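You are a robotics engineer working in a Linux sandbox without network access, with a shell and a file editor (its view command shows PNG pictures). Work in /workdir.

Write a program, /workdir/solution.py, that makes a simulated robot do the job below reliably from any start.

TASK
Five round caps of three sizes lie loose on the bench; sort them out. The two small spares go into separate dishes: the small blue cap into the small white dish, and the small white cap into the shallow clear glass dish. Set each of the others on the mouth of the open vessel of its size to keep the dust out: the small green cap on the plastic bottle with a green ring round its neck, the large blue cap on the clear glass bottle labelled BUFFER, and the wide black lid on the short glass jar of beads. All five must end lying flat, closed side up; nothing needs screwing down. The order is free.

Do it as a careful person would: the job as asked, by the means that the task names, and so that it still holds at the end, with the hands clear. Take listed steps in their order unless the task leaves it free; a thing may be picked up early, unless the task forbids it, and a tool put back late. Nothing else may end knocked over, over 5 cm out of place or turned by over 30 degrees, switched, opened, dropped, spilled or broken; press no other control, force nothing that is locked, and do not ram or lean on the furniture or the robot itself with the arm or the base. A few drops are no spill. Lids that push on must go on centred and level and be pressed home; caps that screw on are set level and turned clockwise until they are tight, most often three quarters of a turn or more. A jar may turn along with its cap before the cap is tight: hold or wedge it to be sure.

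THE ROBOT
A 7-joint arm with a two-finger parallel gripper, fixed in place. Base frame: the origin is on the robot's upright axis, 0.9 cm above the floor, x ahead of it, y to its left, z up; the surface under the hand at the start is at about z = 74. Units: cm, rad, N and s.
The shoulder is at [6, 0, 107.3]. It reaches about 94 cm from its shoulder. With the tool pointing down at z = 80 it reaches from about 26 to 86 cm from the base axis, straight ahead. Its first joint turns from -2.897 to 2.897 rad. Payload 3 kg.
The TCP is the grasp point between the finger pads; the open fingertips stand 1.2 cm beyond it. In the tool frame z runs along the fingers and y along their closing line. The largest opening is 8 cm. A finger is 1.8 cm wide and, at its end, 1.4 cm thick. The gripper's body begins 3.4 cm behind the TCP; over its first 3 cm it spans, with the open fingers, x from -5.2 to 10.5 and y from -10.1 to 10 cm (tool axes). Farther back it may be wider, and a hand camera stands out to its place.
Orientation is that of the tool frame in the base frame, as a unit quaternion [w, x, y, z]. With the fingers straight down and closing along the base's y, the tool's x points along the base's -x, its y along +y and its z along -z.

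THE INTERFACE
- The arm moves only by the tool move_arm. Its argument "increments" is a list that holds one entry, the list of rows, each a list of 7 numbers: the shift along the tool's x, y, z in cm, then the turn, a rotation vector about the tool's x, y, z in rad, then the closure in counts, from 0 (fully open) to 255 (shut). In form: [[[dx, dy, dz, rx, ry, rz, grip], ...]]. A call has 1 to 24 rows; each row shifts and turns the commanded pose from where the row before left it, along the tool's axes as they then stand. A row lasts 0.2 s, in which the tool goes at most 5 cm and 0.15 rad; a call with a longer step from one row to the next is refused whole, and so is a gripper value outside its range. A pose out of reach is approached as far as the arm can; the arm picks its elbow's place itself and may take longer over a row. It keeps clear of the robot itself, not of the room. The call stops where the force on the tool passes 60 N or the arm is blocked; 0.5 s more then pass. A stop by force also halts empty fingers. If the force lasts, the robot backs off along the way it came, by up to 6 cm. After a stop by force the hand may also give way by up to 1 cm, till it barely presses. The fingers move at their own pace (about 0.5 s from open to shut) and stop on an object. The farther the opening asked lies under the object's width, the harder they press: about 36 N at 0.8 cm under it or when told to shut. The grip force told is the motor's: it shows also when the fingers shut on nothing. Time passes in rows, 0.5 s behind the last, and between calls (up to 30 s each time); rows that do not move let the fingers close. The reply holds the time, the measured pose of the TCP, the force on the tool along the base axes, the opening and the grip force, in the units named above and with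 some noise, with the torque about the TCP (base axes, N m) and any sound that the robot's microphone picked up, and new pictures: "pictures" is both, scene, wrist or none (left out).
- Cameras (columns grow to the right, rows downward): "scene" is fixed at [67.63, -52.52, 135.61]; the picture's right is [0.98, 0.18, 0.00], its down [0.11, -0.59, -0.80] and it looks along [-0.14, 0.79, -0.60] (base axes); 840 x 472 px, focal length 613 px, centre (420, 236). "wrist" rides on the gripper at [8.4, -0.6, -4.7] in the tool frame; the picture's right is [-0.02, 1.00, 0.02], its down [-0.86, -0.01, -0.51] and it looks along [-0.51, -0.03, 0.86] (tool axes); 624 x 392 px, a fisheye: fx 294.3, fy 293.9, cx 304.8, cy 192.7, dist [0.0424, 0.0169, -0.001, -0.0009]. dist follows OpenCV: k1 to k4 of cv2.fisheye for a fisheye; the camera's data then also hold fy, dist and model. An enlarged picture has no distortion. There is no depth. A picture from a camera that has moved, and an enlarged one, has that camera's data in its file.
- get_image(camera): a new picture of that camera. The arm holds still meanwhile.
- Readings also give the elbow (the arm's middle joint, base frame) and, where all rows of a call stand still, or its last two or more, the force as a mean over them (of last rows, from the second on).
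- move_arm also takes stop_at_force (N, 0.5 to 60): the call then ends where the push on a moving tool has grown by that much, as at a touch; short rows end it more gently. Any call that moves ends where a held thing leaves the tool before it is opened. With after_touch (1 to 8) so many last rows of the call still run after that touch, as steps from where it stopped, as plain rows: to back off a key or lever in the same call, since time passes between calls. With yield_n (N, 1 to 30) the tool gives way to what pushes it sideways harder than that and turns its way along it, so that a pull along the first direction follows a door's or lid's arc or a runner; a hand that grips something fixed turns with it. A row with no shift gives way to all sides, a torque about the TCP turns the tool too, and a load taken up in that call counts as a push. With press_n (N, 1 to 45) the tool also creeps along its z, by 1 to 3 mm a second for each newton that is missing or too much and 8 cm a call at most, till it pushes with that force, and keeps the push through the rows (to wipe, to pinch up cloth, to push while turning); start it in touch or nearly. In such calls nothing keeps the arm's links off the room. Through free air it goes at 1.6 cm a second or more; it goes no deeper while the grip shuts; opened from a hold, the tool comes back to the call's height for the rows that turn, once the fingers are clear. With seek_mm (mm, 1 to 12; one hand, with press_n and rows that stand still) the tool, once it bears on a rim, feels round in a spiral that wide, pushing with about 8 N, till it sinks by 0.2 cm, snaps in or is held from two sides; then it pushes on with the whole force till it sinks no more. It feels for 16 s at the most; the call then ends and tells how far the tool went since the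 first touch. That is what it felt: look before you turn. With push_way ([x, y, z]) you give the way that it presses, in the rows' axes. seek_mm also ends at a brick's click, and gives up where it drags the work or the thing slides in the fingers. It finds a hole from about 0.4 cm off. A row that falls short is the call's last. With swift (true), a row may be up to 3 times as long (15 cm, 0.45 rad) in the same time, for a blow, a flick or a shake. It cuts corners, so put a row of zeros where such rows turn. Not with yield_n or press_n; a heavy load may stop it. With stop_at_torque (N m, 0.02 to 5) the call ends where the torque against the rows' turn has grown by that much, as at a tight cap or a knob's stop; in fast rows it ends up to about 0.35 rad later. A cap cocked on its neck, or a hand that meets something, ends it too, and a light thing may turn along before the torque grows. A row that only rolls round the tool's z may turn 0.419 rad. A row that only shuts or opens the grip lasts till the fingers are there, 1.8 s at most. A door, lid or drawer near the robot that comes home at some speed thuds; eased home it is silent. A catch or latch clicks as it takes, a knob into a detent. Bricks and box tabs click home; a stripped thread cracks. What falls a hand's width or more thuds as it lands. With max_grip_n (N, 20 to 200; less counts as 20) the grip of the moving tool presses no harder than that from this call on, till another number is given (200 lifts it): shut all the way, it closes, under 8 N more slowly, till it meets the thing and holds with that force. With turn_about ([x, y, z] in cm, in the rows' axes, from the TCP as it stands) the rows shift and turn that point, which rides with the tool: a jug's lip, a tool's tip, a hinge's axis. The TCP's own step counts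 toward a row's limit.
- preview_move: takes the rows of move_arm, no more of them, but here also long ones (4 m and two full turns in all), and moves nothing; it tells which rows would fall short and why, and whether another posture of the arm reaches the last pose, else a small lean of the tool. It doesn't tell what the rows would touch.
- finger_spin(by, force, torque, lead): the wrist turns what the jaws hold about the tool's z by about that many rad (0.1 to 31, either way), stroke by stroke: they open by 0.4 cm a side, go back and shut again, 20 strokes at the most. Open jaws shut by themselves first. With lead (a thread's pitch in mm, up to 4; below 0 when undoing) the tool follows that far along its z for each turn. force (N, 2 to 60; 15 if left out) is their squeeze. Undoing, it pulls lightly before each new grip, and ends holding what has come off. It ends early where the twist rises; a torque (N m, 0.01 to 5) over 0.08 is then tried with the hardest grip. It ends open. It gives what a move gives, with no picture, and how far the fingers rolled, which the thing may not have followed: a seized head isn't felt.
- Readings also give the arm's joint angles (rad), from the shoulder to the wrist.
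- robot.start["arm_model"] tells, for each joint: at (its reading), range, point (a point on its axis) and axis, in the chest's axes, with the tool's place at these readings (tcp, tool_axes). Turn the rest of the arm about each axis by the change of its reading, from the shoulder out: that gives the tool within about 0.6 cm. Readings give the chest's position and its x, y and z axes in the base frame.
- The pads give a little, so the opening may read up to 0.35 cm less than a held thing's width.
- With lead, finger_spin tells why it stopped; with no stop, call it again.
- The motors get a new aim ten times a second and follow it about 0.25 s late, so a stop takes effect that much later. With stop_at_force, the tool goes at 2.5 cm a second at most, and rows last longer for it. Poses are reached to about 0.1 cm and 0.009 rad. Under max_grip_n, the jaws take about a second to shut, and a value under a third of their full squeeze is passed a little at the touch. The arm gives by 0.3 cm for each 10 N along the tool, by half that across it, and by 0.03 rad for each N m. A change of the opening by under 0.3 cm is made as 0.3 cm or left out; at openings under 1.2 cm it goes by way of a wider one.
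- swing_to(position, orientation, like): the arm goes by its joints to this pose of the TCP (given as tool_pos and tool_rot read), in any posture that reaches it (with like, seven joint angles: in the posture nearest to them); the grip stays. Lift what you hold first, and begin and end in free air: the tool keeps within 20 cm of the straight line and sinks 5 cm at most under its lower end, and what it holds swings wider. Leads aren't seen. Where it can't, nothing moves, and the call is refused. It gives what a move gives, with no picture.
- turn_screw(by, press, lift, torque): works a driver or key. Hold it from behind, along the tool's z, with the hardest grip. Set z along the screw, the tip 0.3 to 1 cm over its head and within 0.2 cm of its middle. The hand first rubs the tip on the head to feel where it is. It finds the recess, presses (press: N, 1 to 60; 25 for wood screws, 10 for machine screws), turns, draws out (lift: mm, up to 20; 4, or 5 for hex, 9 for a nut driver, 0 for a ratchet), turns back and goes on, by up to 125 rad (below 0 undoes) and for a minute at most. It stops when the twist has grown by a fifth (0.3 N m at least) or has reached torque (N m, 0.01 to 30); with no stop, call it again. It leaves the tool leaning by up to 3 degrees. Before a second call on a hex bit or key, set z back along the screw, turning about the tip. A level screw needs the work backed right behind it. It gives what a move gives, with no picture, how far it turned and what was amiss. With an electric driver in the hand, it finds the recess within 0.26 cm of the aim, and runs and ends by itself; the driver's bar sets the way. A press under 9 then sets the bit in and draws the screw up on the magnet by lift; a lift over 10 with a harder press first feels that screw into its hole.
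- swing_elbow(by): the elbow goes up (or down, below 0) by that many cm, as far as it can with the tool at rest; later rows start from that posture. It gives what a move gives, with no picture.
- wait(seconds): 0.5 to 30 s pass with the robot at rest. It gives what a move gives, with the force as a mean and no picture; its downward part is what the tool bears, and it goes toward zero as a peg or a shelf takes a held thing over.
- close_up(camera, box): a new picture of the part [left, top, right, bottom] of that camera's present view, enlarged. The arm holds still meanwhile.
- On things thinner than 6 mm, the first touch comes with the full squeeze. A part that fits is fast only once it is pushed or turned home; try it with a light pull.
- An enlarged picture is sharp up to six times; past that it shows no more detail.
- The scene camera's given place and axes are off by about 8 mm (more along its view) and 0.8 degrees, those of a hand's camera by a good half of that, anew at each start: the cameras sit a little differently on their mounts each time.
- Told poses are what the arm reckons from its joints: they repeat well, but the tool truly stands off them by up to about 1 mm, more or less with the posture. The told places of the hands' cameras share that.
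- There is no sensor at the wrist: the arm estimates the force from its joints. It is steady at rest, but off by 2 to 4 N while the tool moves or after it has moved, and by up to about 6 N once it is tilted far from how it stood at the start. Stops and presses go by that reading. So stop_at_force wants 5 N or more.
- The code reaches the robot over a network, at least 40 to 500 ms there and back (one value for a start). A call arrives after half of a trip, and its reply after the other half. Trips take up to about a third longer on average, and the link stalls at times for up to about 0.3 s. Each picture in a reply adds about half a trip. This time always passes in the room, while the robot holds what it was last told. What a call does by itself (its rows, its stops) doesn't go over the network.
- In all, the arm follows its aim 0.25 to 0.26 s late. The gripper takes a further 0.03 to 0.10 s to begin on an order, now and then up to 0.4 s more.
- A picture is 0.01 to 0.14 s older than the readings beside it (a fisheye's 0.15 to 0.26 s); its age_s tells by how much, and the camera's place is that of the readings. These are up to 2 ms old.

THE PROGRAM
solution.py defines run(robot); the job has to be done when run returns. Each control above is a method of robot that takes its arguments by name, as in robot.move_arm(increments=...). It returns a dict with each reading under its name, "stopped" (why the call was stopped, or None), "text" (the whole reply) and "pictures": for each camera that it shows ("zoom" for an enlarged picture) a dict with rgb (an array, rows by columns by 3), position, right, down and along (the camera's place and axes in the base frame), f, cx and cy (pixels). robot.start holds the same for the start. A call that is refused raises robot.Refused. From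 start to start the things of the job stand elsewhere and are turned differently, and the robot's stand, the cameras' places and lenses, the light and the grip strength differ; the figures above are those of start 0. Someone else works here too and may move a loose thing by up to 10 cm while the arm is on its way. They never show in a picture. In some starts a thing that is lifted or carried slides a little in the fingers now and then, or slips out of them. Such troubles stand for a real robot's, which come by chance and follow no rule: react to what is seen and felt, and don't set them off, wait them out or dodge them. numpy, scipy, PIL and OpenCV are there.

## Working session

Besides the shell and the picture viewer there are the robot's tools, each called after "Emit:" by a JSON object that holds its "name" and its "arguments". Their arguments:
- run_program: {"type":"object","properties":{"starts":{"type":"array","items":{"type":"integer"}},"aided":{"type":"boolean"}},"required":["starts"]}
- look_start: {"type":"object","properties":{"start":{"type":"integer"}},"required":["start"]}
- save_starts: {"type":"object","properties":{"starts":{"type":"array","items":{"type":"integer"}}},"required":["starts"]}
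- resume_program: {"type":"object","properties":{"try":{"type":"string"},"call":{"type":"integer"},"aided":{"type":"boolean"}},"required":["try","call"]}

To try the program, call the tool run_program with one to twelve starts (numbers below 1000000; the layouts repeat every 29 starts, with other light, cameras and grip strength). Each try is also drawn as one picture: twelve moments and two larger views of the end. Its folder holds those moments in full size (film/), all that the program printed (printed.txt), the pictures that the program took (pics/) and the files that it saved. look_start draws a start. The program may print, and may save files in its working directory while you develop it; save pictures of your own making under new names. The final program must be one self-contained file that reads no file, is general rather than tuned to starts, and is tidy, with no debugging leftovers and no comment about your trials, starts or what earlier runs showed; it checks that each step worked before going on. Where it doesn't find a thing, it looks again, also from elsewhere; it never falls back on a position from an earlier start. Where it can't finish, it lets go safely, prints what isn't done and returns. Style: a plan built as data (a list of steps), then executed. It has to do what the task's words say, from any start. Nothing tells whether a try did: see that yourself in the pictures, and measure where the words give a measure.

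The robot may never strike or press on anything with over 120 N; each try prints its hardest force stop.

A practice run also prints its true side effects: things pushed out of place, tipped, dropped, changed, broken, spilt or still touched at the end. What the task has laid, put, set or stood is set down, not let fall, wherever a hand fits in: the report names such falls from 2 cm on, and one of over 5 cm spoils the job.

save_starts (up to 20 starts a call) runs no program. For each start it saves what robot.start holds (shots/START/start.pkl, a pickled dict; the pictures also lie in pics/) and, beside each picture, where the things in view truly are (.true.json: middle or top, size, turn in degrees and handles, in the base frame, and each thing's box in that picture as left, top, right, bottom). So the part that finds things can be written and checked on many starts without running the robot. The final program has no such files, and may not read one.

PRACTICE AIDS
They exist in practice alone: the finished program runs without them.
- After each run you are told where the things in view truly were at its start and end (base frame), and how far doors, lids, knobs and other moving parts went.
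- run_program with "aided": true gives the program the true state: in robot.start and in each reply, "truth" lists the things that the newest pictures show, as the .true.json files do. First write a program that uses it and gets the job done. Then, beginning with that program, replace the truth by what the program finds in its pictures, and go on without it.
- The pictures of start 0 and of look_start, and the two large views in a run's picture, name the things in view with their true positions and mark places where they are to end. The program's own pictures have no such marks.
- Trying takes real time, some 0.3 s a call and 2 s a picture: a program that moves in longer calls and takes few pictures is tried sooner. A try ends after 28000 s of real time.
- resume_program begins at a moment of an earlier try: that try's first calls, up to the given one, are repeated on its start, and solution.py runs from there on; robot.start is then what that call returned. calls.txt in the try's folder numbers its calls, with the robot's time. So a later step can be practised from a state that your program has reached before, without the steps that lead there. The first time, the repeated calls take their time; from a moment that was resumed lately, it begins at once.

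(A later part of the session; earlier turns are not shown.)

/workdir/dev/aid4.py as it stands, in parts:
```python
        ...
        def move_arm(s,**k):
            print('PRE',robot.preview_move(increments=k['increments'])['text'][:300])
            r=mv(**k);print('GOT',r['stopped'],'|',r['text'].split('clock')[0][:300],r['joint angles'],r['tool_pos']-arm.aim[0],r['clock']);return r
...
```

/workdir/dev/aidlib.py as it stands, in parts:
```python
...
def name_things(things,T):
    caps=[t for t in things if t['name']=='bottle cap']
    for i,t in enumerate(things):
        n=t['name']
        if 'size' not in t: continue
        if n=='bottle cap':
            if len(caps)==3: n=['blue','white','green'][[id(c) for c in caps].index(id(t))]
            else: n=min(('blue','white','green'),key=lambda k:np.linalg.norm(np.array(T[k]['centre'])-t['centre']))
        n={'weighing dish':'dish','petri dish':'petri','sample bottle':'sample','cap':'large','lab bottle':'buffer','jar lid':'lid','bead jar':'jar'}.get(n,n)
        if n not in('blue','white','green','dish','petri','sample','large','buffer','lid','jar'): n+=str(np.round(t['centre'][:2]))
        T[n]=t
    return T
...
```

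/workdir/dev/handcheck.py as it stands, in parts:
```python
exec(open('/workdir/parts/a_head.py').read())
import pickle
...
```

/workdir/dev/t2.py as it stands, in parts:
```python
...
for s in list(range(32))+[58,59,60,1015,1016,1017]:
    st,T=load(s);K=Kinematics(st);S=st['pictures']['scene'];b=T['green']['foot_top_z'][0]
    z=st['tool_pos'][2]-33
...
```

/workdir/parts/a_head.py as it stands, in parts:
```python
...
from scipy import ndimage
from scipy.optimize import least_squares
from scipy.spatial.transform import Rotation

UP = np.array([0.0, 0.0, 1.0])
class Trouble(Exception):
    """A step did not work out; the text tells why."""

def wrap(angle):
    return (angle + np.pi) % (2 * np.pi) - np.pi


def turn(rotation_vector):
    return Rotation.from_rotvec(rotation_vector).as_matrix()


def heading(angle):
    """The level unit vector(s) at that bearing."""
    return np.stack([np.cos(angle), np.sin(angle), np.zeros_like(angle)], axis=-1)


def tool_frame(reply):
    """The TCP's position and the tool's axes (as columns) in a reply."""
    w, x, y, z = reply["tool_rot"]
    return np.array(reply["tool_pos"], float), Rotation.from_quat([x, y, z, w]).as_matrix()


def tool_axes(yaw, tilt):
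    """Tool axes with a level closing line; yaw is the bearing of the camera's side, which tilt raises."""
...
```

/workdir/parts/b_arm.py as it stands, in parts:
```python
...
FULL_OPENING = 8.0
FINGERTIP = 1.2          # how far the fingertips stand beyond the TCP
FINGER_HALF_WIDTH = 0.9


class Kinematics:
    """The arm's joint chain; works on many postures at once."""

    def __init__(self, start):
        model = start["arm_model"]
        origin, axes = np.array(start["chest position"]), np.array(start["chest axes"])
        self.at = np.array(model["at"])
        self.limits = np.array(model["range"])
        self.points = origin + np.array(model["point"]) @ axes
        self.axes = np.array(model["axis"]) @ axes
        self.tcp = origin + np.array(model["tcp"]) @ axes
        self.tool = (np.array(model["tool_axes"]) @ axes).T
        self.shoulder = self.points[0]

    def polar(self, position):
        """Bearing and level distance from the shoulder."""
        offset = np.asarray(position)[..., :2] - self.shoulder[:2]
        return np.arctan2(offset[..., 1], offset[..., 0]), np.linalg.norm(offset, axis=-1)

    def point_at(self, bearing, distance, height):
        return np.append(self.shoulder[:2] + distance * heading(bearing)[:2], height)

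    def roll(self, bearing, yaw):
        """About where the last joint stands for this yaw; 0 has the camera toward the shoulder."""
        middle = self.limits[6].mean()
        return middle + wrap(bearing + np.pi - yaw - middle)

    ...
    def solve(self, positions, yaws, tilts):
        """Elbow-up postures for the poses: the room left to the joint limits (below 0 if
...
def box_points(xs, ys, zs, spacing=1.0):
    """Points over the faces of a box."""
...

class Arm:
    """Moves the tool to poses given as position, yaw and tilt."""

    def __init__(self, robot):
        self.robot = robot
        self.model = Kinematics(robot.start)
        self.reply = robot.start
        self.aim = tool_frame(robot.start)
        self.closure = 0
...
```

View /workdir/dev/m1.png

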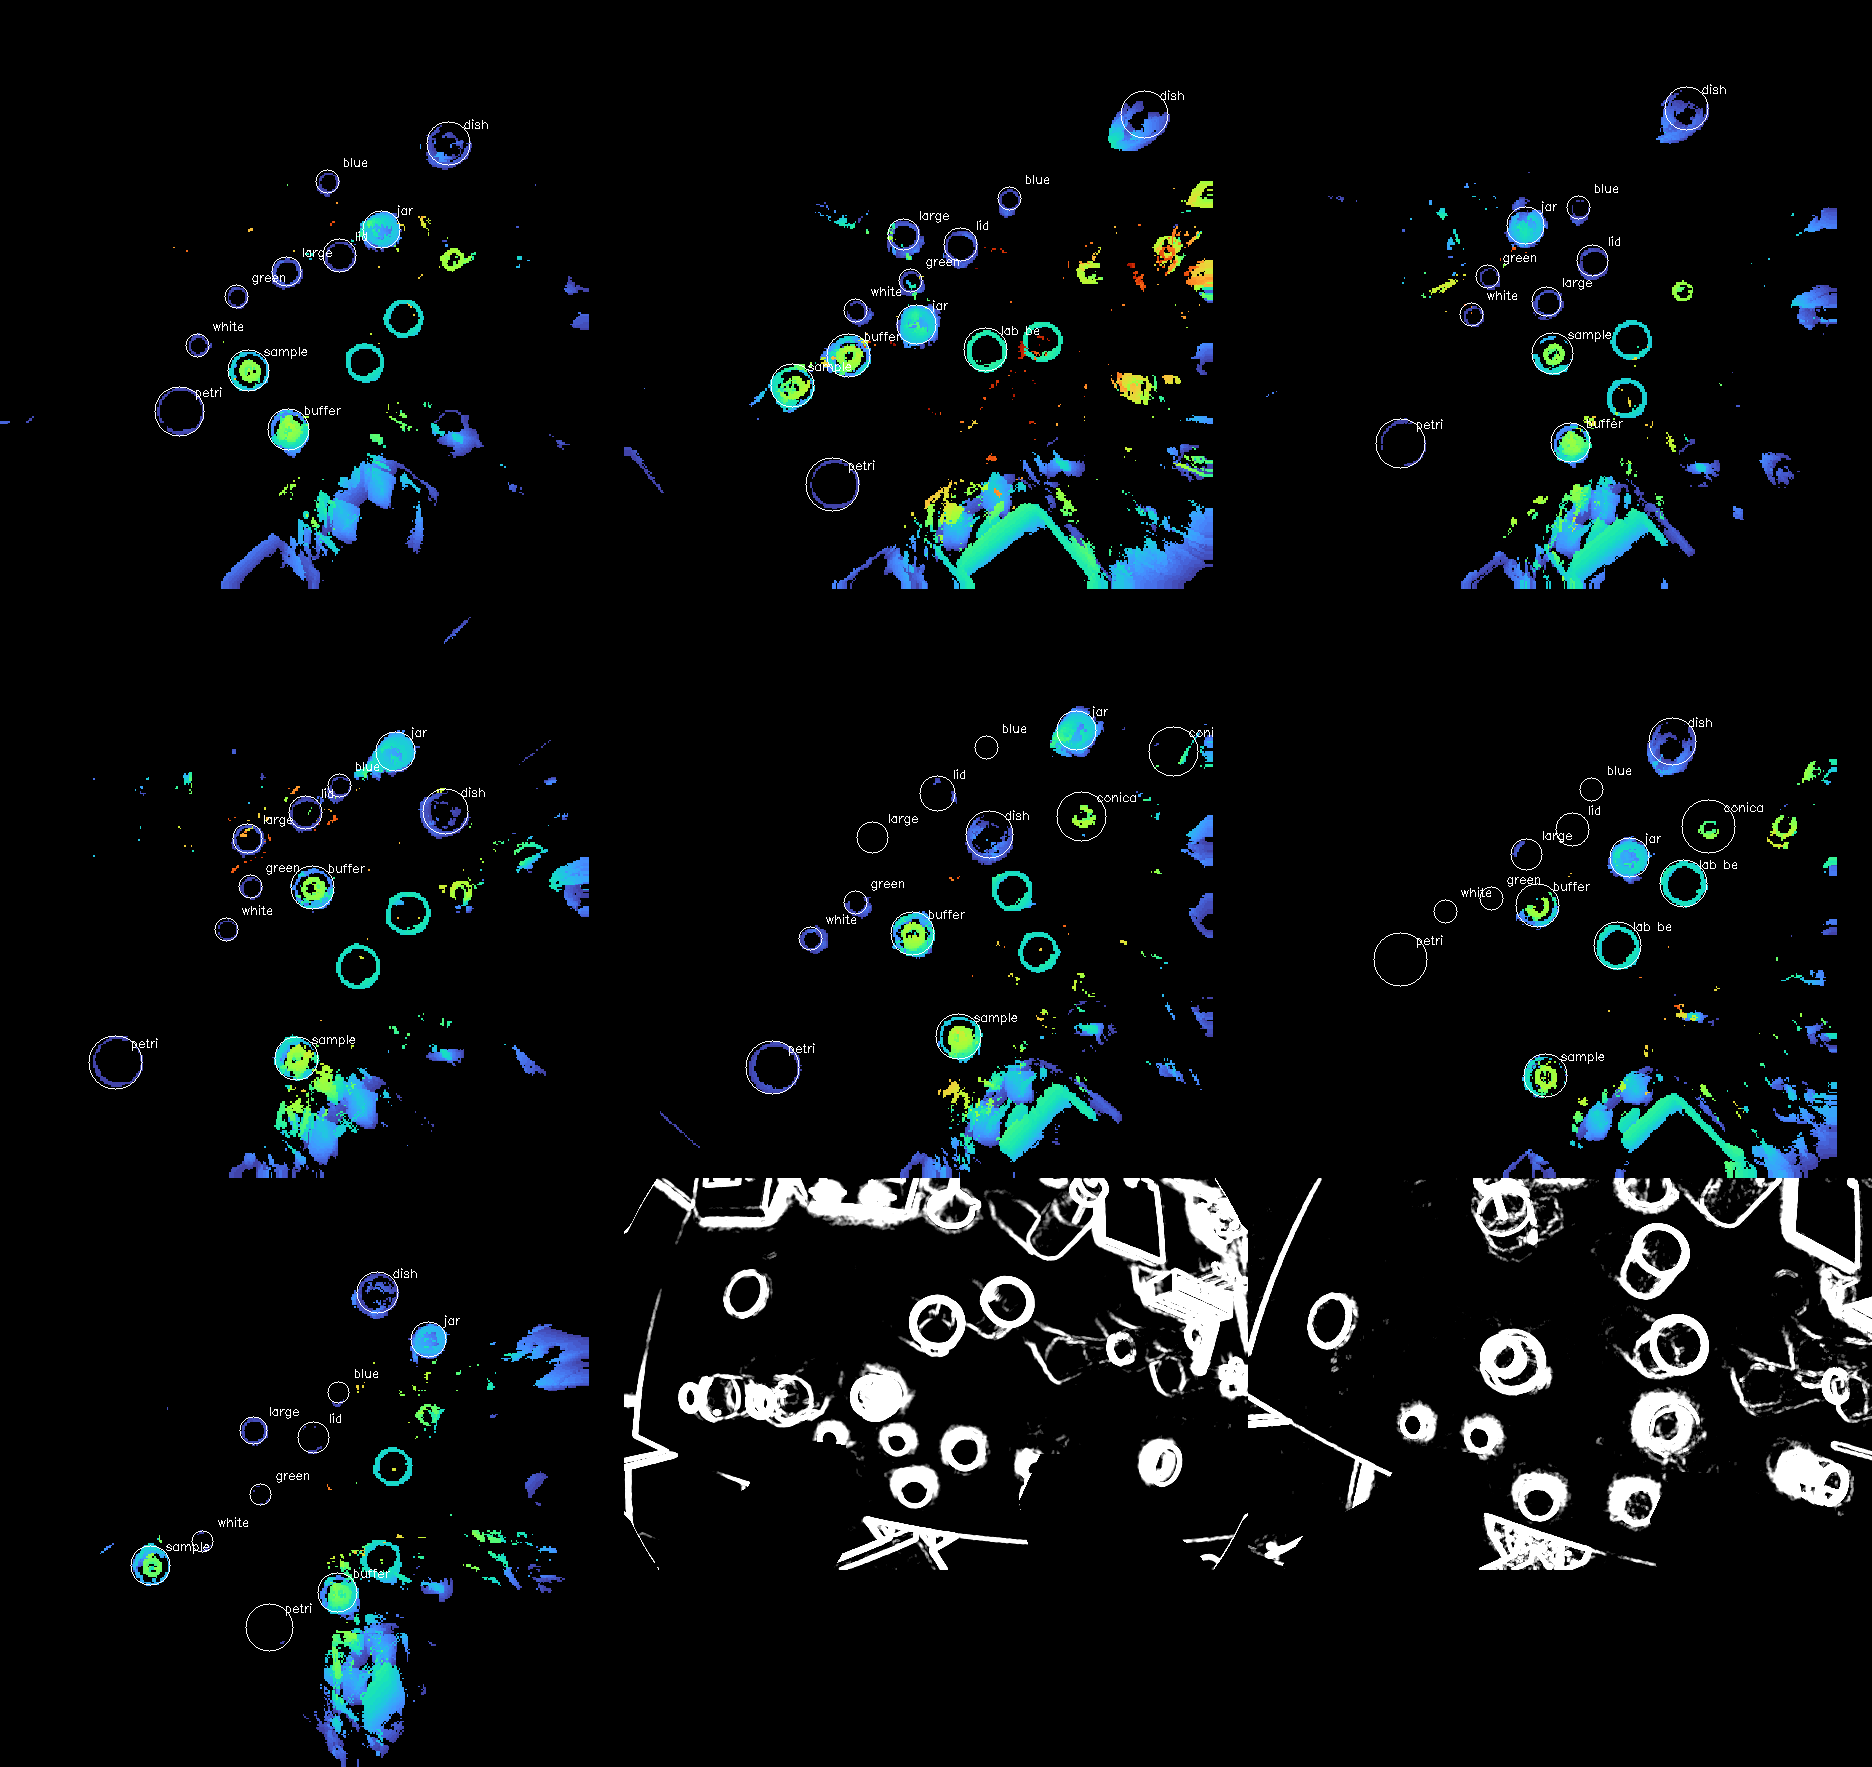

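```bash
cd /workdir && mkdir -p dev/old && cp parts/* dev/old/ && python3 - <<'E'
s=open('parts/a_head.py').read()
s=s.replace("from scipy.optimize import least_squares\n","")
s=s.replace('''def wrap(''','''class Stopped(Trouble):
    """The robot ended a motion early."""


def wrap(''')
s=s.replace('''def tool_frame(''','''def apart(a, b):
    """The level distance between places."""
    return np.linalg.norm(a[..., :2] - b[..., :2], axis=-1)


def at_height(place, height):
    return np.append(place[:2], height)


def tool_frame(''')
open('parts/a_head.py','w').write(s)
s=open('parts/b_arm.py').read()
s=s[:s.index('class Arm:')]+'''def glide(begin, end, step):
    """Poses (position, axes) along the straight way from one pose to another, step cm apart at most."""
    shift, twist = end[0] - begin[0], Rotation.from_matrix(end[1] @ begin[1].T).as_rotvec()
    count = int(max(np.linalg.norm(shift) / step, np.linalg.norm(twist) / 0.11)) + 1
    return [(begin[0] + part * shift, turn(part * twist) @ begin[1]) for part in np.arange(1, count + 1) / count]


class Arm:
    """Moves the tool. Each motion starts from the measured pose and checks that it has arrived."""

    def __init__(self, robot):
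        self.robot = robot
        self.model = Kinematics(robot.start)
        self.reply = robot.start
        self.closure = 0

    @property
    def pose(self):
        return tool_frame(self.reply)

    @property
    def position(self):
        return self.pose[0]

    @property
    def axes(self):
        return self.pose[1]

    @property
    def width(self):
        return self.reply["width"]

    @property
    def yaw_and_tilt(self):
        x, y, z = self.axes.T
        return np.arctan2(y[0], -y[1]), np.arctan2(x[2], -z[2])

    def rows(self, poses):
        rows = []
        for (old_position, old_axes), (position, axes) in zip([self.pose, *poses], poses):
            twist = Rotation.from_matrix(old_axes.T @ axes).as_rotvec()
            rows.append([*map(float, (position - old_position) @ old_axes), *map(float, twist), self.closure])
        return [rows]

    def can_follow(self, poses):
        chosen = np.unique(np.linspace(0, len(poses) - 1, MOST_ROWS).round().astype(int))
        try:
            return "fall short" not in self.robot.preview_move(increments=self.rows([poses[i] for i in chosen]))["text"]
        except self.robot.Refused:
            return False

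    def follow(self, poses, **options):
        """Takes one row to each pose."""
        for first in range(0, len(poses), MOST_ROWS):
            part = poses[first:first + MOST_ROWS]
            self.reply = self.robot.move_arm(increments=self.rows(part), **options)
            if self.reply["stopped"]:
                raise Stopped(self.reply["stopped"])
            if np.linalg.norm(self.position - part[-1][0]) > 1.5 or np.linalg.norm(self.axes - part[-1][1]) > 0.05:
                raise Trouble("the arm fell short of its aim")

    def line(self, goal, axes=None, step=2.0, **options):
        self.follow(glide(self.pose, (goal, self.axes if axes is None else axes), step), **options)

    def route(self, goal, yaw, tilt):
        """Poses on the way to that pose. For a wide roll the hand stands upright, within easy reach."""
        def coordinates(position, yaw, tilt):
            return np.array([*position, self.model.roll(self.model.polar(position)[0], yaw), tilt])

        def eased(corner):
            bearing, distance = self.model.polar(corner)
            return np.array([*self.model.point_at(bearing, min(distance, EASY_REACH), corner[2]), corner[3], 0.0])

        corners = [coordinates(self.position, *self.yaw_and_tilt), coordinates(goal, yaw, tilt)]
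        if abs(corners[1][3] - corners[0][3]) > 0.3:
            corners[1:1] = map(eased, corners[:])
        poses = [self.pose]
        for begin, end in zip(corners, corners[1:]):
            swing = wrap(self.model.polar(end)[0] - self.model.polar(begin)[0]) - (end[3] - begin[3])
            count = max(np.linalg.norm(end[:3] - begin[:3]) / 3.0, np.hypot(swing, end[4] - begin[4]) / 0.1)
            for corner in np.linspace(begin, end, int(count) + 2)[1:]:
                bearing, distance = self.model.polar(corner)
                position = self.model.point_at(bearing, max(distance, LEAST_REACH), corner[2])
                poses += glide(poses[-1], (position, tool_axes(bearing + np.pi - corner[3], corner[4])), 3.2)
        return poses[1:]

    def rise_to(self, height):
        if self.position[2] < height - 0.5:
            self.line(at_height(self.position, height))

    def lower_to(self, goal):
        """Comes down to the goal, but stops at anything in the way."""
        self.line(goal, step=0.5, stop_at_force=10)

    def home_in(self, goal):
        """Comes down to the goal, making up for the arm's offset on the last half centimetre."""
        self.lower_to(goal + 0.5 * UP)
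        self.lower_to(goal)

    def feel_down(self, depth):
        """Sinks slowly by up to that depth, and tells whether something bears the tool."""
        try:
            self.line(self.position - depth * UP, step=0.16, stop_at_force=6)
        except Stopped:
            return True
        return False

    def set_opening(self, opening):
        self.closure = int(round(255 * (1 - np.clip(opening / FULL_OPENING, 0, 1))))
        self.follow([self.pose] * 3, max_grip_n=GRIP_FORCE)

    def rest(self, seconds=0.5):
        self.reply = self.robot.wait(seconds=seconds)


'''
s=s.replace("FINGER_HALF_WIDTH = 0.9\n","""FINGER_HALF_WIDTH = 0.9
GRIP_FORCE = 25          # N; thin caps give in a harder grip
MOST_ROWS = 24
LEAST_REACH, EASY_REACH = 30.0, 70.0     # from the shoulder, with the hand upright
""")
open('parts/b_arm.py','w').write(s)
E
cat > parts/c_see.py <<'E'
# ---------------------------------------------------------------- things and pictures


@dataclass(frozen=True)
class Kind:
    """The proportions of a round thing; its true size is measured."""
    form: str            # cap, bowl, dish or vessel
    colour: str          # how its outline stands out: blue, green, dark, faint or light
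    radius: float        # of that outline: a cap's side, a dish's rim, the ring on a vessel's neck
    level: float         # height of the outline's middle over the bench
    depth: float = 0.0   # height of the outlined part
    band: float = 0.0    # width of the ring, where the outline is not filled
    top: float = 0.0     # height of the mouth
    girth: float = 0.0   # radius of the body
    sink: float = 0.0    # how far a cap goes down past the mouth


KINDS = {
    "small green cap": Kind("cap", "green", 1.67, 0.75, 1.5),
    "small blue cap": Kind("cap", "blue", 1.67, 0.75, 1.5),
    "large blue cap": Kind("cap", "blue", 2.2, 1.21, 2.42),
    "small white cap": Kind("cap", "light", 1.67, 0.75, 1.5),
    "black lid": Kind("cap", "dark", 2.54, 0.71, 1.42),
    "white dish": Kind("bowl", "light", 3.57, 2.1, top=2.2, girth=3.0, sink=1.8),
    "glass dish": Kind("dish", "faint", 4.125, 1.25, band=0.15, top=1.3, girth=4.1, sink=0.95),
    "plastic bottle": Kind("vessel", "green", 1.68, 13.27, 0.2, band=0.3, top=14.8, girth=3.35, sink=0.92),
    "buffer bottle": Kind("vessel", "dark", 1.735, 12.76, band=0.26, top=12.7, girth=3.3, sink=1.44),
    "bead jar": Kind("vessel", "dark", 2.54, 7.25, 0.2, band=0.3, top=8.7, girth=3.0, sink=0.78),
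}


@dataclass(frozen=True)
class Thing:
    """A thing as measured: the middle of its outline, its size against its kind's, and its axis."""
    kind: Kind
    centre: np.ndarray
    scale: float
    axis: np.ndarray = field(default_factory=UP.copy)

    @property
    def radius(self):
        return self.kind.radius * self.scale

    @property
    def depth(self):
        return self.kind.depth * self.scale

    @property
    def foot(self):
        return self.centre[2] - self.kind.level * self.scale

    @property
    def mouth(self):
        return self.foot + self.kind.top * self.scale

    @property
    def lean(self):
        return np.arccos(min(abs(self.axis[2]), 1.0))

    @property
    def half_height(self):
        """How far a cap reaches under and over its middle."""
        return self.depth / 2 * np.cos(self.lean) + self.radius * np.sin(self.lean)

    def changed(self, change):
        """The thing after a shift (3 numbers), a growth (1) and a turn (3)."""
        return Thing(self.kind, self.centre + change[:3], self.scale * (1 + change[3]), turn(change[4:]) @ self.axis)

    def carried(self, old_pose, new_pose):
        """The thing after riding with the tool from one pose to another."""
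        rotation = new_pose[1] @ old_pose[1].T
        return replace(self, centre=new_pose[0] + rotation @ (self.centre - old_pose[0]), axis=rotation @ self.axis)

    def columns(self):
        """Upright cylinders (x, y, radius, top) that enclose the thing."""
        x, y, z = self.centre
        if self.kind.form == "cap":
            return [(x, y, self.radius, z + self.half_height)]
        shoulder = self.foot + 0.78 * self.kind.top * self.scale
        return [(x, y, self.kind.girth * self.scale, shoulder), (x, y, self.radius + 0.3, self.mouth)]

    def spokes(self, count):
        """Unit vectors all round the axis."""
        ring = heading(np.linspace(0, 2 * np.pi, count, endpoint=False))
        half_way = self.axis + np.copysign(UP, self.axis[2])
        return ring - 2 * np.outer(ring @ half_way, half_way) / (half_way @ half_way)

    def edge_points(self):
        """Points round the rounded edges of the outlined part: first the lower edge, then the upper."""
        bevel = min(0.06 * self.scale, self.depth / 2)
        profile = np.array([(self.radius, bevel - self.depth / 2), (self.radius - bevel, -self.depth / 2),
                            (self.radius, self.depth / 2 - bevel), (self.radius - bevel, self.depth / 2)])
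        upward = self.axis * np.copysign(1, self.axis[2])
        return (self.centre + profile[:, :1, None] * self.spokes(180) + profile[:, 1:, None] * upward).reshape(-1, 3)


def sample(image, pixels):
    pixels = pixels.astype(np.float32)
    return cv2.remap(image, pixels[..., 0], pixels[..., 1], cv2.INTER_LINEAR)


def disc(width):
    return cv2.getStructuringElement(cv2.MORPH_ELLIPSE, (width, width))


class View:
    """A picture of the hand's camera. mount is the camera's shift and turn off its told pose, in the tool's axes."""

    def __init__(self, picture, tool, mount):
        self.rgb = picture["rgb"].astype(np.float32)
        self.told_position = np.array(picture["position"], float)
        self.told_axes = np.array([picture["right"], picture["down"], picture["along"]], float).T
        self.focal = np.array([picture["f"], picture.get("fy", picture["f"])])
        self.middle = np.array([picture["cx"], picture["cy"]]) - 0.5
        self.dist = picture.get("dist")
        self.tool, self.mount = tool, mount
        self.usable = np.ones(self.rgb.shape[:2], np.float32)
        self.masks = {}
        if self.dist is not None:
            black, _ = ndimage.label(cv2.blur(self.rgb.max(2), (3, 3)) < 12)
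            corners = [label for label in black[[0, 0, -1, -1], [0, -1, 0, -1]] if label]
            self.usable[ndimage.binary_dilation(np.isin(black, corners), iterations=5)] = 0

    @property
    def position(self):
        return self.told_position + self.tool @ self.mount[:3]

    @property
    def axes(self):
        return turn(self.tool @ self.mount[3:]) @ self.told_axes

    def project(self, points):
        local = (points - self.position) @ self.axes
        if self.dist is None:
            return self.middle + self.focal * local[..., :2] / np.maximum(local[..., 2:], 0.1)
        aside = np.linalg.norm(local[..., :2], axis=-1, keepdims=True) + 1e-9
        angle = np.arctan2(aside, local[..., 2:]).clip(max=1.6)
        bent = angle * np.polyval([*self.dist[::-1], 1], angle ** 2)
        return self.middle + self.focal * local[..., :2] * bent / aside

    def pixels_per_cm(self, point):
        return self.focal[0] / np.linalg.norm(point - self.position)

    def hide(self, points):
        """Marks what lies behind these points as not seen."""
        hull = cv2.convexHull(self.project(points).clip(-5000, 5000).astype(np.int32))
        cv2.fillConvexPoly(self.usable, hull, 0)

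    def mask(self, look):
        """From 0 to 1, how much each pixel has that look."""
        if look not in self.masks:
            logs = np.log(cv2.GaussianBlur(self.rgb, (0, 0), 0.7) + 8)
            grey = logs.mean(2)
            cast = np.median((logs - grey[..., None])[self.usable > 0], axis=0)
            red, green, blue = (logs - cast).transpose(2, 0, 1)
            if look == "blue":
                strength = (blue - np.maximum(red, green) - 0.12) / 0.2
            elif look == "green":
                strength = (green - np.maximum(red, blue) - 0.06) / 0.12
            elif look == "light":
                strength = (grey - cv2.erode(cv2.medianBlur(grey, 5), disc(17)) - 0.1) / 0.12
            elif look == "dark":
                strength = ((cv2.dilate(cv2.medianBlur(grey, 5), disc(21)) - grey - 0.3) / 0.25).clip(0, 1)
                strength -= self.mask("blue")
            elif look == "dark line":
                strength = (cv2.morphologyEx(grey, cv2.MORPH_BLACKHAT, disc(11)) - 0.2) / 0.25
            elif look == "faint":
                strength = (cv2.morphologyEx(grey, cv2.MORPH_BLACKHAT, disc(9)) - 0.03) / 0.1
            else:
                strength = (cv2.morphologyEx(grey, cv2.MORPH_GRADIENT, disc(5)) - 0.055) / 0.05
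            self.masks[look] = (strength.clip(0, 1) * self.usable).astype(np.float32)
        return self.masks[look]


class Eye:
    """Takes pictures with the hand's camera."""

    def __init__(self, robot, arm):
        self.robot, self.arm = robot, arm
        self.mount = np.zeros(6)
        self.first_pose = arm.pose
        self.first_view = View(robot.start["pictures"]["wrist"], arm.axes, self.mount)

    @property
    def place(self):
        """Where the camera sits in the tool frame."""
        return (self.first_view.position - self.first_pose[0]) @ self.first_pose[1]

    def view_of(self, picture, held):
        """The picture, with the fingers and the held cap marked as being in the way."""
        position, axes = self.arm.pose
        view, jaw = View(picture, axes, self.mount), self.arm.width / 2
        rim = 0.2 if view.dist is None else 0.6
        tip = box_points((-0.9 - rim, 0.9 + rim), (jaw - rim, jaw + 1.4 + rim), (FINGERTIP + rim, -0.9))
        root = box_points((-1.1 - rim, 1.1 + rim), (jaw + 1 - rim, jaw + 2.7 + rim), (-2.5, -3.5))
        for part in (tip, np.vstack([tip[tip[:, 2] < -0.5], root])):
            for side in (-1, 1):
                view.hide(position + part * (1, side, 1) @ axes.T)
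        if held:
            view.hide(replace(held, scale=1.08 * held.scale).edge_points())
        return view

    def look(self, held=None):
        self.arm.rest()
        return self.view_of(self.robot.get_image(camera="wrist")["pictures"]["wrist"], held)

    def close_up(self, thing, held=None):
        self.arm.rest()
        point = thing.carried(self.arm.pose, self.first_pose).centre
        size = np.array(self.first_view.usable.shape[::-1])
        middle = self.first_view.project(point).clip(4, size - 4)
        half = np.minimum((thing.radius + 2.0) * self.first_view.pixels_per_cm(point), np.minimum(middle, size - middle))
        box = [int(edge) for edge in (*(middle - half), *(middle + half))]
        return self.view_of(self.robot.close_up(camera="wrist", box=box)["pictures"]["zoom"], held)


# ---------------------------------------------------------------- fitting outlines

CONTRASTS = {"blue": (-0.6, -0.4, 1.0), "green": (-0.7, 1.0, -0.3),
             "dark": (-0.33,) * 3, "faint": (-0.33,) * 3, "light": (0.33,) * 3}


def doubts(aside=0.0, height=0.0, size=0.0, lean=0.0, spin=0.0):
    """How far a guess of a thing may be off, in the order of Thing.changed."""
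    return np.array([aside, aside, height, size, lean, lean, spin])


@dataclass
class Edges:
    """Where a thing's outline was found in a view."""
    view: View
    indices: np.ndarray   # into the thing's edge points
    pixels: np.ndarray
    normals: np.ndarray
    sought: int           # at how many points it should have shown

    def misses(self, thing):
        """In pixels, how far the thing's outline lies outside the edges found."""
        return ((self.view.project(thing.edge_points()[self.indices]) - self.pixels) * self.normals).sum(1)

    def slopes(self, thing):
        """How the misses follow a change of the thing, and how a change of the camera's mount."""
        points = thing.edge_points()[self.indices]
        pixels = self.view.project(points + 0.01 * np.eye(4, 3, -1)[:, None])
        shift = ((pixels[1:] - pixels[0]) * self.normals).sum(2).T / 0.01
        spoke, ray = points - thing.centre, points - self.view.position
        return (np.column_stack([shift, (shift * spoke).sum(1), np.cross(spoke, shift)]),
                -np.hstack([shift @ self.view.tool, np.cross(ray, shift) @ self.view.tool]))

    def support(self, thing):
        """The part of the outline in sight that lies on edges."""
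        slack = max(1.0, 0.06 * self.view.pixels_per_cm(thing.centre))
        return (np.abs(self.misses(thing)) < slack).sum() / max(self.sought, 24)


def find_edges(view, thing, reach):
    """Looks for the thing's outline within reach cm of where it should be."""
    normals = heading(np.linspace(0, 2 * np.pi, 72, endpoint=False))[:, :2]
    projected = view.project(thing.edge_points())
    only_top_shows = thing.kind.colour == "light" and thing.lean < 0.8
    first = len(projected) // 2 if only_top_shows else 0
    indices = first + (projected[first:] @ normals.T).argmax(0)
    density = view.pixels_per_cm(thing.centre)
    span = max(reach * density, 2.0) + 2
    steps = np.arange(-span, span + 0.01, 0.5)
    lines = projected[indices, None] + steps[:, None] * normals[:, None]
    across = normals[:, None, ::-1] * (1, -1) * max(0.6, 0.02 * density)
    colours = np.mean([sample(view.rgb, lines + k * across) for k in (-2, -1, 0, 1, 2)], axis=0)
    by_hue = thing.kind.colour in ("blue", "green") and view.dist is None
    brightness = colours.mean(2) if by_hue else colours.mean((1, 2))[:, None]
    inside = colours @ CONTRASTS[thing.kind.colour] / (brightness + 10)
    fall = -2 * ndimage.gaussian_filter1d(inside, 1.5, axis=1, order=1)
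    peak = 4 + (fall * (1 - 0.5 * (steps / span) ** 2))[:, 4:-4].argmax(1)
    before, at, after = (fall[np.arange(len(peak)), peak + k] for k in (-1, 0, 1))
    offset = steps[peak] + 0.25 * (before - after) / np.minimum(before - 2 * at + after, -1e-9)
    visible = sample(view.usable, lines).min(1) > 0.99
    found = visible & (at > 0.012) & (at >= np.maximum(before, after))
    pixels = projected[indices] + offset[:, None] * normals
    return Edges(view, indices[found], pixels[found], normals[found], int(visible.sum()))


def robust_step(misses, slopes, gone):
    """The step that brings the misses toward zero in spite of outliers, and keeps gone + step small."""
    step = np.zeros(len(gone))
    for _ in range(10 if len(misses) else 0):
        errors = np.abs(misses + slopes @ step)
        usual = max(0.7, 2 * np.median(errors))
        weighted = slopes.T / (1 + (errors / usual) ** 2) ** 2 / (4 * usual ** 2)
        step = -np.linalg.solve(weighted @ slopes + np.eye(len(gone)), weighted @ misses + gone)
    return step


def fit_all(things, views, doubt, reaches, mount_doubt=(0,) * 6):
    """Fits the things to the views, and corrects the views' common mount along with them.

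    Gives each thing with its support in each view.
    """
    doubt = np.concatenate([mount_doubt, np.tile(doubt, len(things))])
    gone = np.zeros(len(doubt))
    for reach in reaches:
        found = [[find_edges(view, thing, reach) for view in views] for thing in things]
        misses, slopes = [], []
        for index, thing in enumerate(things):
            for edges in found[index]:
                rows = np.zeros((len(edges.indices), len(doubt)))
                rows[:, 6 + 7 * index:13 + 7 * index], rows[:, :6] = edges.slopes(thing)
                blur = 0.5 + 0.01 * edges.view.pixels_per_cm(thing.centre)
                misses.append(edges.misses(thing) / blur)
                slopes.append(rows * doubt / blur)
        step = robust_step(np.concatenate(misses), np.vstack(slopes), gone)
        gone += step
        views[0].mount += (step * doubt)[:6]
        things = [thing.changed(change) for thing, change in zip(things, (step * doubt)[6:].reshape(-1, 7))]
    return [(thing, np.array([edges.support(thing) for edges in each])) for thing, each in zip(things, found)]


def fit(guess, views, doubt, reaches=(0.6, 0.3, 0.12)):
    """The thing fitted to the views, and its support in the three that show it best."""
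    thing, supports = fit_all([guess], views, doubt, reaches)[0]
    return thing, np.sort(supports)[-3:].mean()


def best_fit(guesses, views, doubt):
    """Tries the guesses in turn till one fits well."""
    fits = []
    for guess in guesses:
        fits.append(fit(guess, views, doubt, (0.6, 0.4, 0.25, 0.12)))
        if fits[-1][1] > 0.8:
            break
    return max(fits, key=lambda pair: pair[1])


def round_about(thing, *distances):
    """The thing, and copies of it in rings round its place."""
    shifts = [distance * heading(angle) for ring, distance in enumerate(distances, 1)
              for angle in np.linspace(0, 2 * np.pi, 6 * ring, endpoint=False)]
    return [thing] + [replace(thing, centre=thing.centre + shift) for shift in shifts]


def hollowness(view, cap):
    """How strong an edge runs round within the cap's upper face, as the wall of its open side makes."""
    radii = np.arange(0.7 * cap.radius, cap.radius - 0.09, 0.01)
    points = cap.centre + cap.depth / 2 * UP + radii[:, None] * cap.spokes(180)[:, None]
    grey = np.log(sample(view.rgb, view.project(points)).mean(2) + 8)
    return np.median(np.abs(ndimage.gaussian_filter(grey, (2, 2), order=(0, 1), mode=("wrap", "nearest"))).max(1)) * 100


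E
cat > parts/d_bench.py <<'E'
# ---------------------------------------------------------------- knowing the bench


class Grid:
    """A level grid over a part of the bench, on which views are laid over one another."""

    def __init__(self, area, cell):
        self.low, self.cell = area[0], cell
        self.knots = np.ceil((area[1] - self.low) / (8 * cell)).astype(int)

    def overlay(self, views, look, height):
        """The mean of the views' masks on the plane at that height, and how many views see each cell."""
        xs, ys = (self.low[i] + self.cell * (8 * np.arange(self.knots[i]) + 3.5) for i in (0, 1))
        points = np.stack(np.broadcast_arrays(xs[None], ys[:, None], height), axis=-1)
        total = count = 0
        for view in views:
            pixels = cv2.resize(view.project(points).astype(np.float32), None, fx=8, fy=8)
            total += cv2.remap(view.mask(look), pixels, None, cv2.INTER_LINEAR)
            count += cv2.remap(view.usable, pixels, None, cv2.INTER_LINEAR)
        return total / np.maximum(count, 3), count

    def band_mean(self, image, inner, outer):
        """For each cell, the image's mean over the ring between these radii."""
        reach = int(outer / self.cell) + 2
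        distance = np.hypot(*np.mgrid[-reach:reach + 1, -reach:reach + 1])
        kernel = np.minimum(outer / self.cell + 0.5 - distance, distance - inner / self.cell + 0.5).clip(0, 1)
        return cv2.filter2D(image, -1, kernel / kernel.sum(), borderType=cv2.BORDER_CONSTANT)

    def likeness(self, views, kind, height, scale):
        """For each cell, how well the views show that kind standing there on a bench of that height."""
        radius, band = kind.radius * scale, kind.band * scale
        look = "dark line" if kind.colour == "dark" and band else kind.colour
        level = kind.level + (kind.depth / 2 if kind.colour == "light" else 0)
        image, _ = self.overlay(views, look, height + level * scale)
        outside = self.band_mean(image, radius + 0.25, radius + 0.65)
        if not band:
            return self.band_mean(image, radius - 0.6, radius - 0.1) - outside
        inside = self.band_mean(image, radius - band - 0.6, radius - band - 0.2)
        return self.band_mean(image, radius - band, radius) - (inside + outside) / 2


class Bench:
    """What is known of the bench within an area: its height, the things of the job and the clutter."""

    def __init__(self, area):
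        self.area = area
        self.height, self.scale = None, 1.05
        self.things = {}
        self.stands = []         # places where things have stood, which are surely on the bench
        self.clutter = None      # distance to the other things, in cells of 1 cm (z, y, x)

    def find_height(self, views, heights):
        """Takes the height at which the views agree best on the coloured caps."""
        grid = Grid(self.area, 0.4)
        kinds = [kind for kind in KINDS.values() if kind.form == "cap" and kind.colour in ("blue", "green")]
        self.height = max(heights, key=lambda height: sum(
            grid.likeness(views, kind, height, self.scale).max() for kind in kinds))

    def candidates(self, views, kind, count=6):
        """The likeliest places of that kind, each with its likeness."""
        grid = Grid(self.area, 0.14 if kind.band else 0.25)
        sizes = self.scale * (np.linspace(0.94, 1.06, 7) if kind.band else np.ones(1))
        scores = np.array([grid.likeness(views, kind, self.height, size) for size in sizes])
        best, found = scores.max(0), []
        for _ in range(count):
            row, column = np.unravel_index(best.argmax(), best.shape)
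            size = sizes[scores[:, row, column].argmax()]
            centre = at_height(grid.low + grid.cell * np.array([column, row]), self.height + kind.level * size)
            found.append((best[row, column], Thing(kind, centre, size)))
            cv2.circle(best, (int(column), int(row)), int(2.5 / grid.cell), -1, -1)
        return found

    def identify(self, views, kind, slack):
        """The thing of that kind in the views, or None; slack widens the bounds on its height and size."""
        taken = [thing for thing in self.things.values() if kind.form != "cap" or thing.kind.form == "cap"]
        guesses = [(likeness, guess) for likeness, guess in self.candidates(views, kind) if likeness > 0.15
                   and all(np.linalg.norm(guess.centre - other.centre) > 2.5 or abs(guess.radius - other.radius) > 1.3
                           for other in taken)]
        best, best_score = None, 1.05
        for likeness, guess in guesses:
            thing, support = fit(guess, views, slack * doubts(aside=0.5, height=0.4, size=0.04))
            error = max(abs(thing.foot - self.height) / (0.8 + 0.03 * kind.level), abs(thing.scale / self.scale - 1) / 0.09)
            if error < slack and support > 0.6 / slack and likeness + support * slack > best_score:
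                best, best_score = thing, likeness + support * slack
        if best is None and kind.form == "cap" and guesses and slack == 1:
            on_edge = [replace(guess, centre=at_height(guess.centre, self.height + guess.radius), axis=heading(yaw))
                       for _, guess in guesses[:3] for yaw in np.radians(np.arange(0, 180, 30))]
            thing, support = best_fit(on_edge, views, doubts(aside=0.7, height=0.1, size=0.01, spin=0.3))
            best = thing if support > 0.6 else None
        return best

    def find(self, views, names, slack=1):
        """Looks for the named things anew; what is not seen is forgotten."""
        for name in names:
            self.things.pop(name, None)
        for name in filter(names.__contains__, KINDS):
            thing = self.identify(views, KINDS[name], slack)
            if thing:
                self.things[name] = thing

    def adjust(self, views):
        """Fits the known things and the camera's mount together, and takes the bench's height from them."""
        fits = fit_all(list(self.things.values()), views, doubts(aside=1.0, height=1.0, size=0.05),
                       (1.0, 0.7, 0.5, 0.3, 0.2, 0.12), mount_doubt=(0.4, 0.4, 0.4, 0.008, 0.008, 0.008))
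        self.things = {name: thing for name, (thing, supports) in zip(self.things, fits) if np.sort(supports)[-2] > 0.6}
        if self.things:
            self.height = np.median([thing.foot for thing in self.things.values()])
            self.scale = np.median([thing.scale for thing in self.things.values()])

    def map_clutter(self, views):
        """Whatever else stands about shows as edges on which the views agree."""
        grid, heights = Grid(self.area, 1 / 3), 0
        for level in np.arange(1, 32, 0.5):
            agreement, count = grid.overlay(views, "edge", self.height + level)
            _, labels, stats, _ = cv2.connectedComponentsWithStats(((agreement > 0.85) & (count > 5.5)).astype(np.uint8))
            heights = np.where((labels > 0) & (stats[:, cv2.CC_STAT_AREA] > 12)[labels], level, heights)
        heights = ndimage.maximum_filter(heights, 3)[::3, ::3]
        places = grid.low + np.stack(np.indices(heights.shape)[::-1], axis=-1)
        for thing in self.things.values():
            heights[apart(places, thing.centre) < max(column[2] for column in thing.columns()) + 2.5] = 0
        flare = -4.5 * np.hypot(*np.mgrid[-3:4, -3:4])      # a flask is wider at its foot than at its rim
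        heights = ndimage.grey_dilation(heights, structure=flare)
        heights[0, 0] = 1
        self.clutter = ndimage.distance_transform_edt(np.arange(45)[:, None, None] >= heights)

    def gap_to_clutter(self, points):
        cells = (points - at_height(self.area[0], self.height))[..., ::-1]
        return ndimage.map_coordinates(self.clutter, np.moveaxis(cells, -1, 0), order=1, mode="nearest") - 0.5

    def gap_to_things(self, points, but=()):
        """Distance from each point to the nearest thing of the job."""
        nearest = np.full(points.shape[:-1], 20.0)
        for name, thing in self.things.items():
            for x, y, radius, top in thing.columns() if name not in but else ():
                aside, above = np.hypot(points[..., 0] - x, points[..., 1] - y) - radius, points[..., 2] - top
                outside = np.hypot(np.maximum(aside, 0), np.maximum(above, 0))
                nearest = np.minimum(nearest, outside + np.minimum(np.maximum(aside, above), 0))
        return nearest

    def free_spots(self, model, but, count=4):
        """Places on the bench, within easy reach, with the most room round them."""
        rim = cv2.convexHull(np.array(self.stands, np.float32)[:, :2])
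        spots = np.array([(x, y, self.height) for x in np.arange(*self.area[:, 0], 2.0) for y in np.arange(*self.area[:, 1], 2.0)
                          if cv2.pointPolygonTest(rim, (float(x), float(y)), False) >= 0])
        low, high = (np.minimum(self.gap_to_things(spots + level * UP, but), self.gap_to_clutter(spots + level * UP))
                     for level in (0.5, 12))
        scores = 3 * np.minimum(low, 9) + np.minimum(high, 18) - 0.2 * np.abs(model.polar(spots)[1] - 58)
        chosen = []
        for _ in range(count):
            chosen.append(spots[scores.argmax()])
            scores[apart(spots, chosen[-1]) < 7] = -np.inf
        return chosen


E
rm parts/d_plan.py
```

```text
(no output)
```

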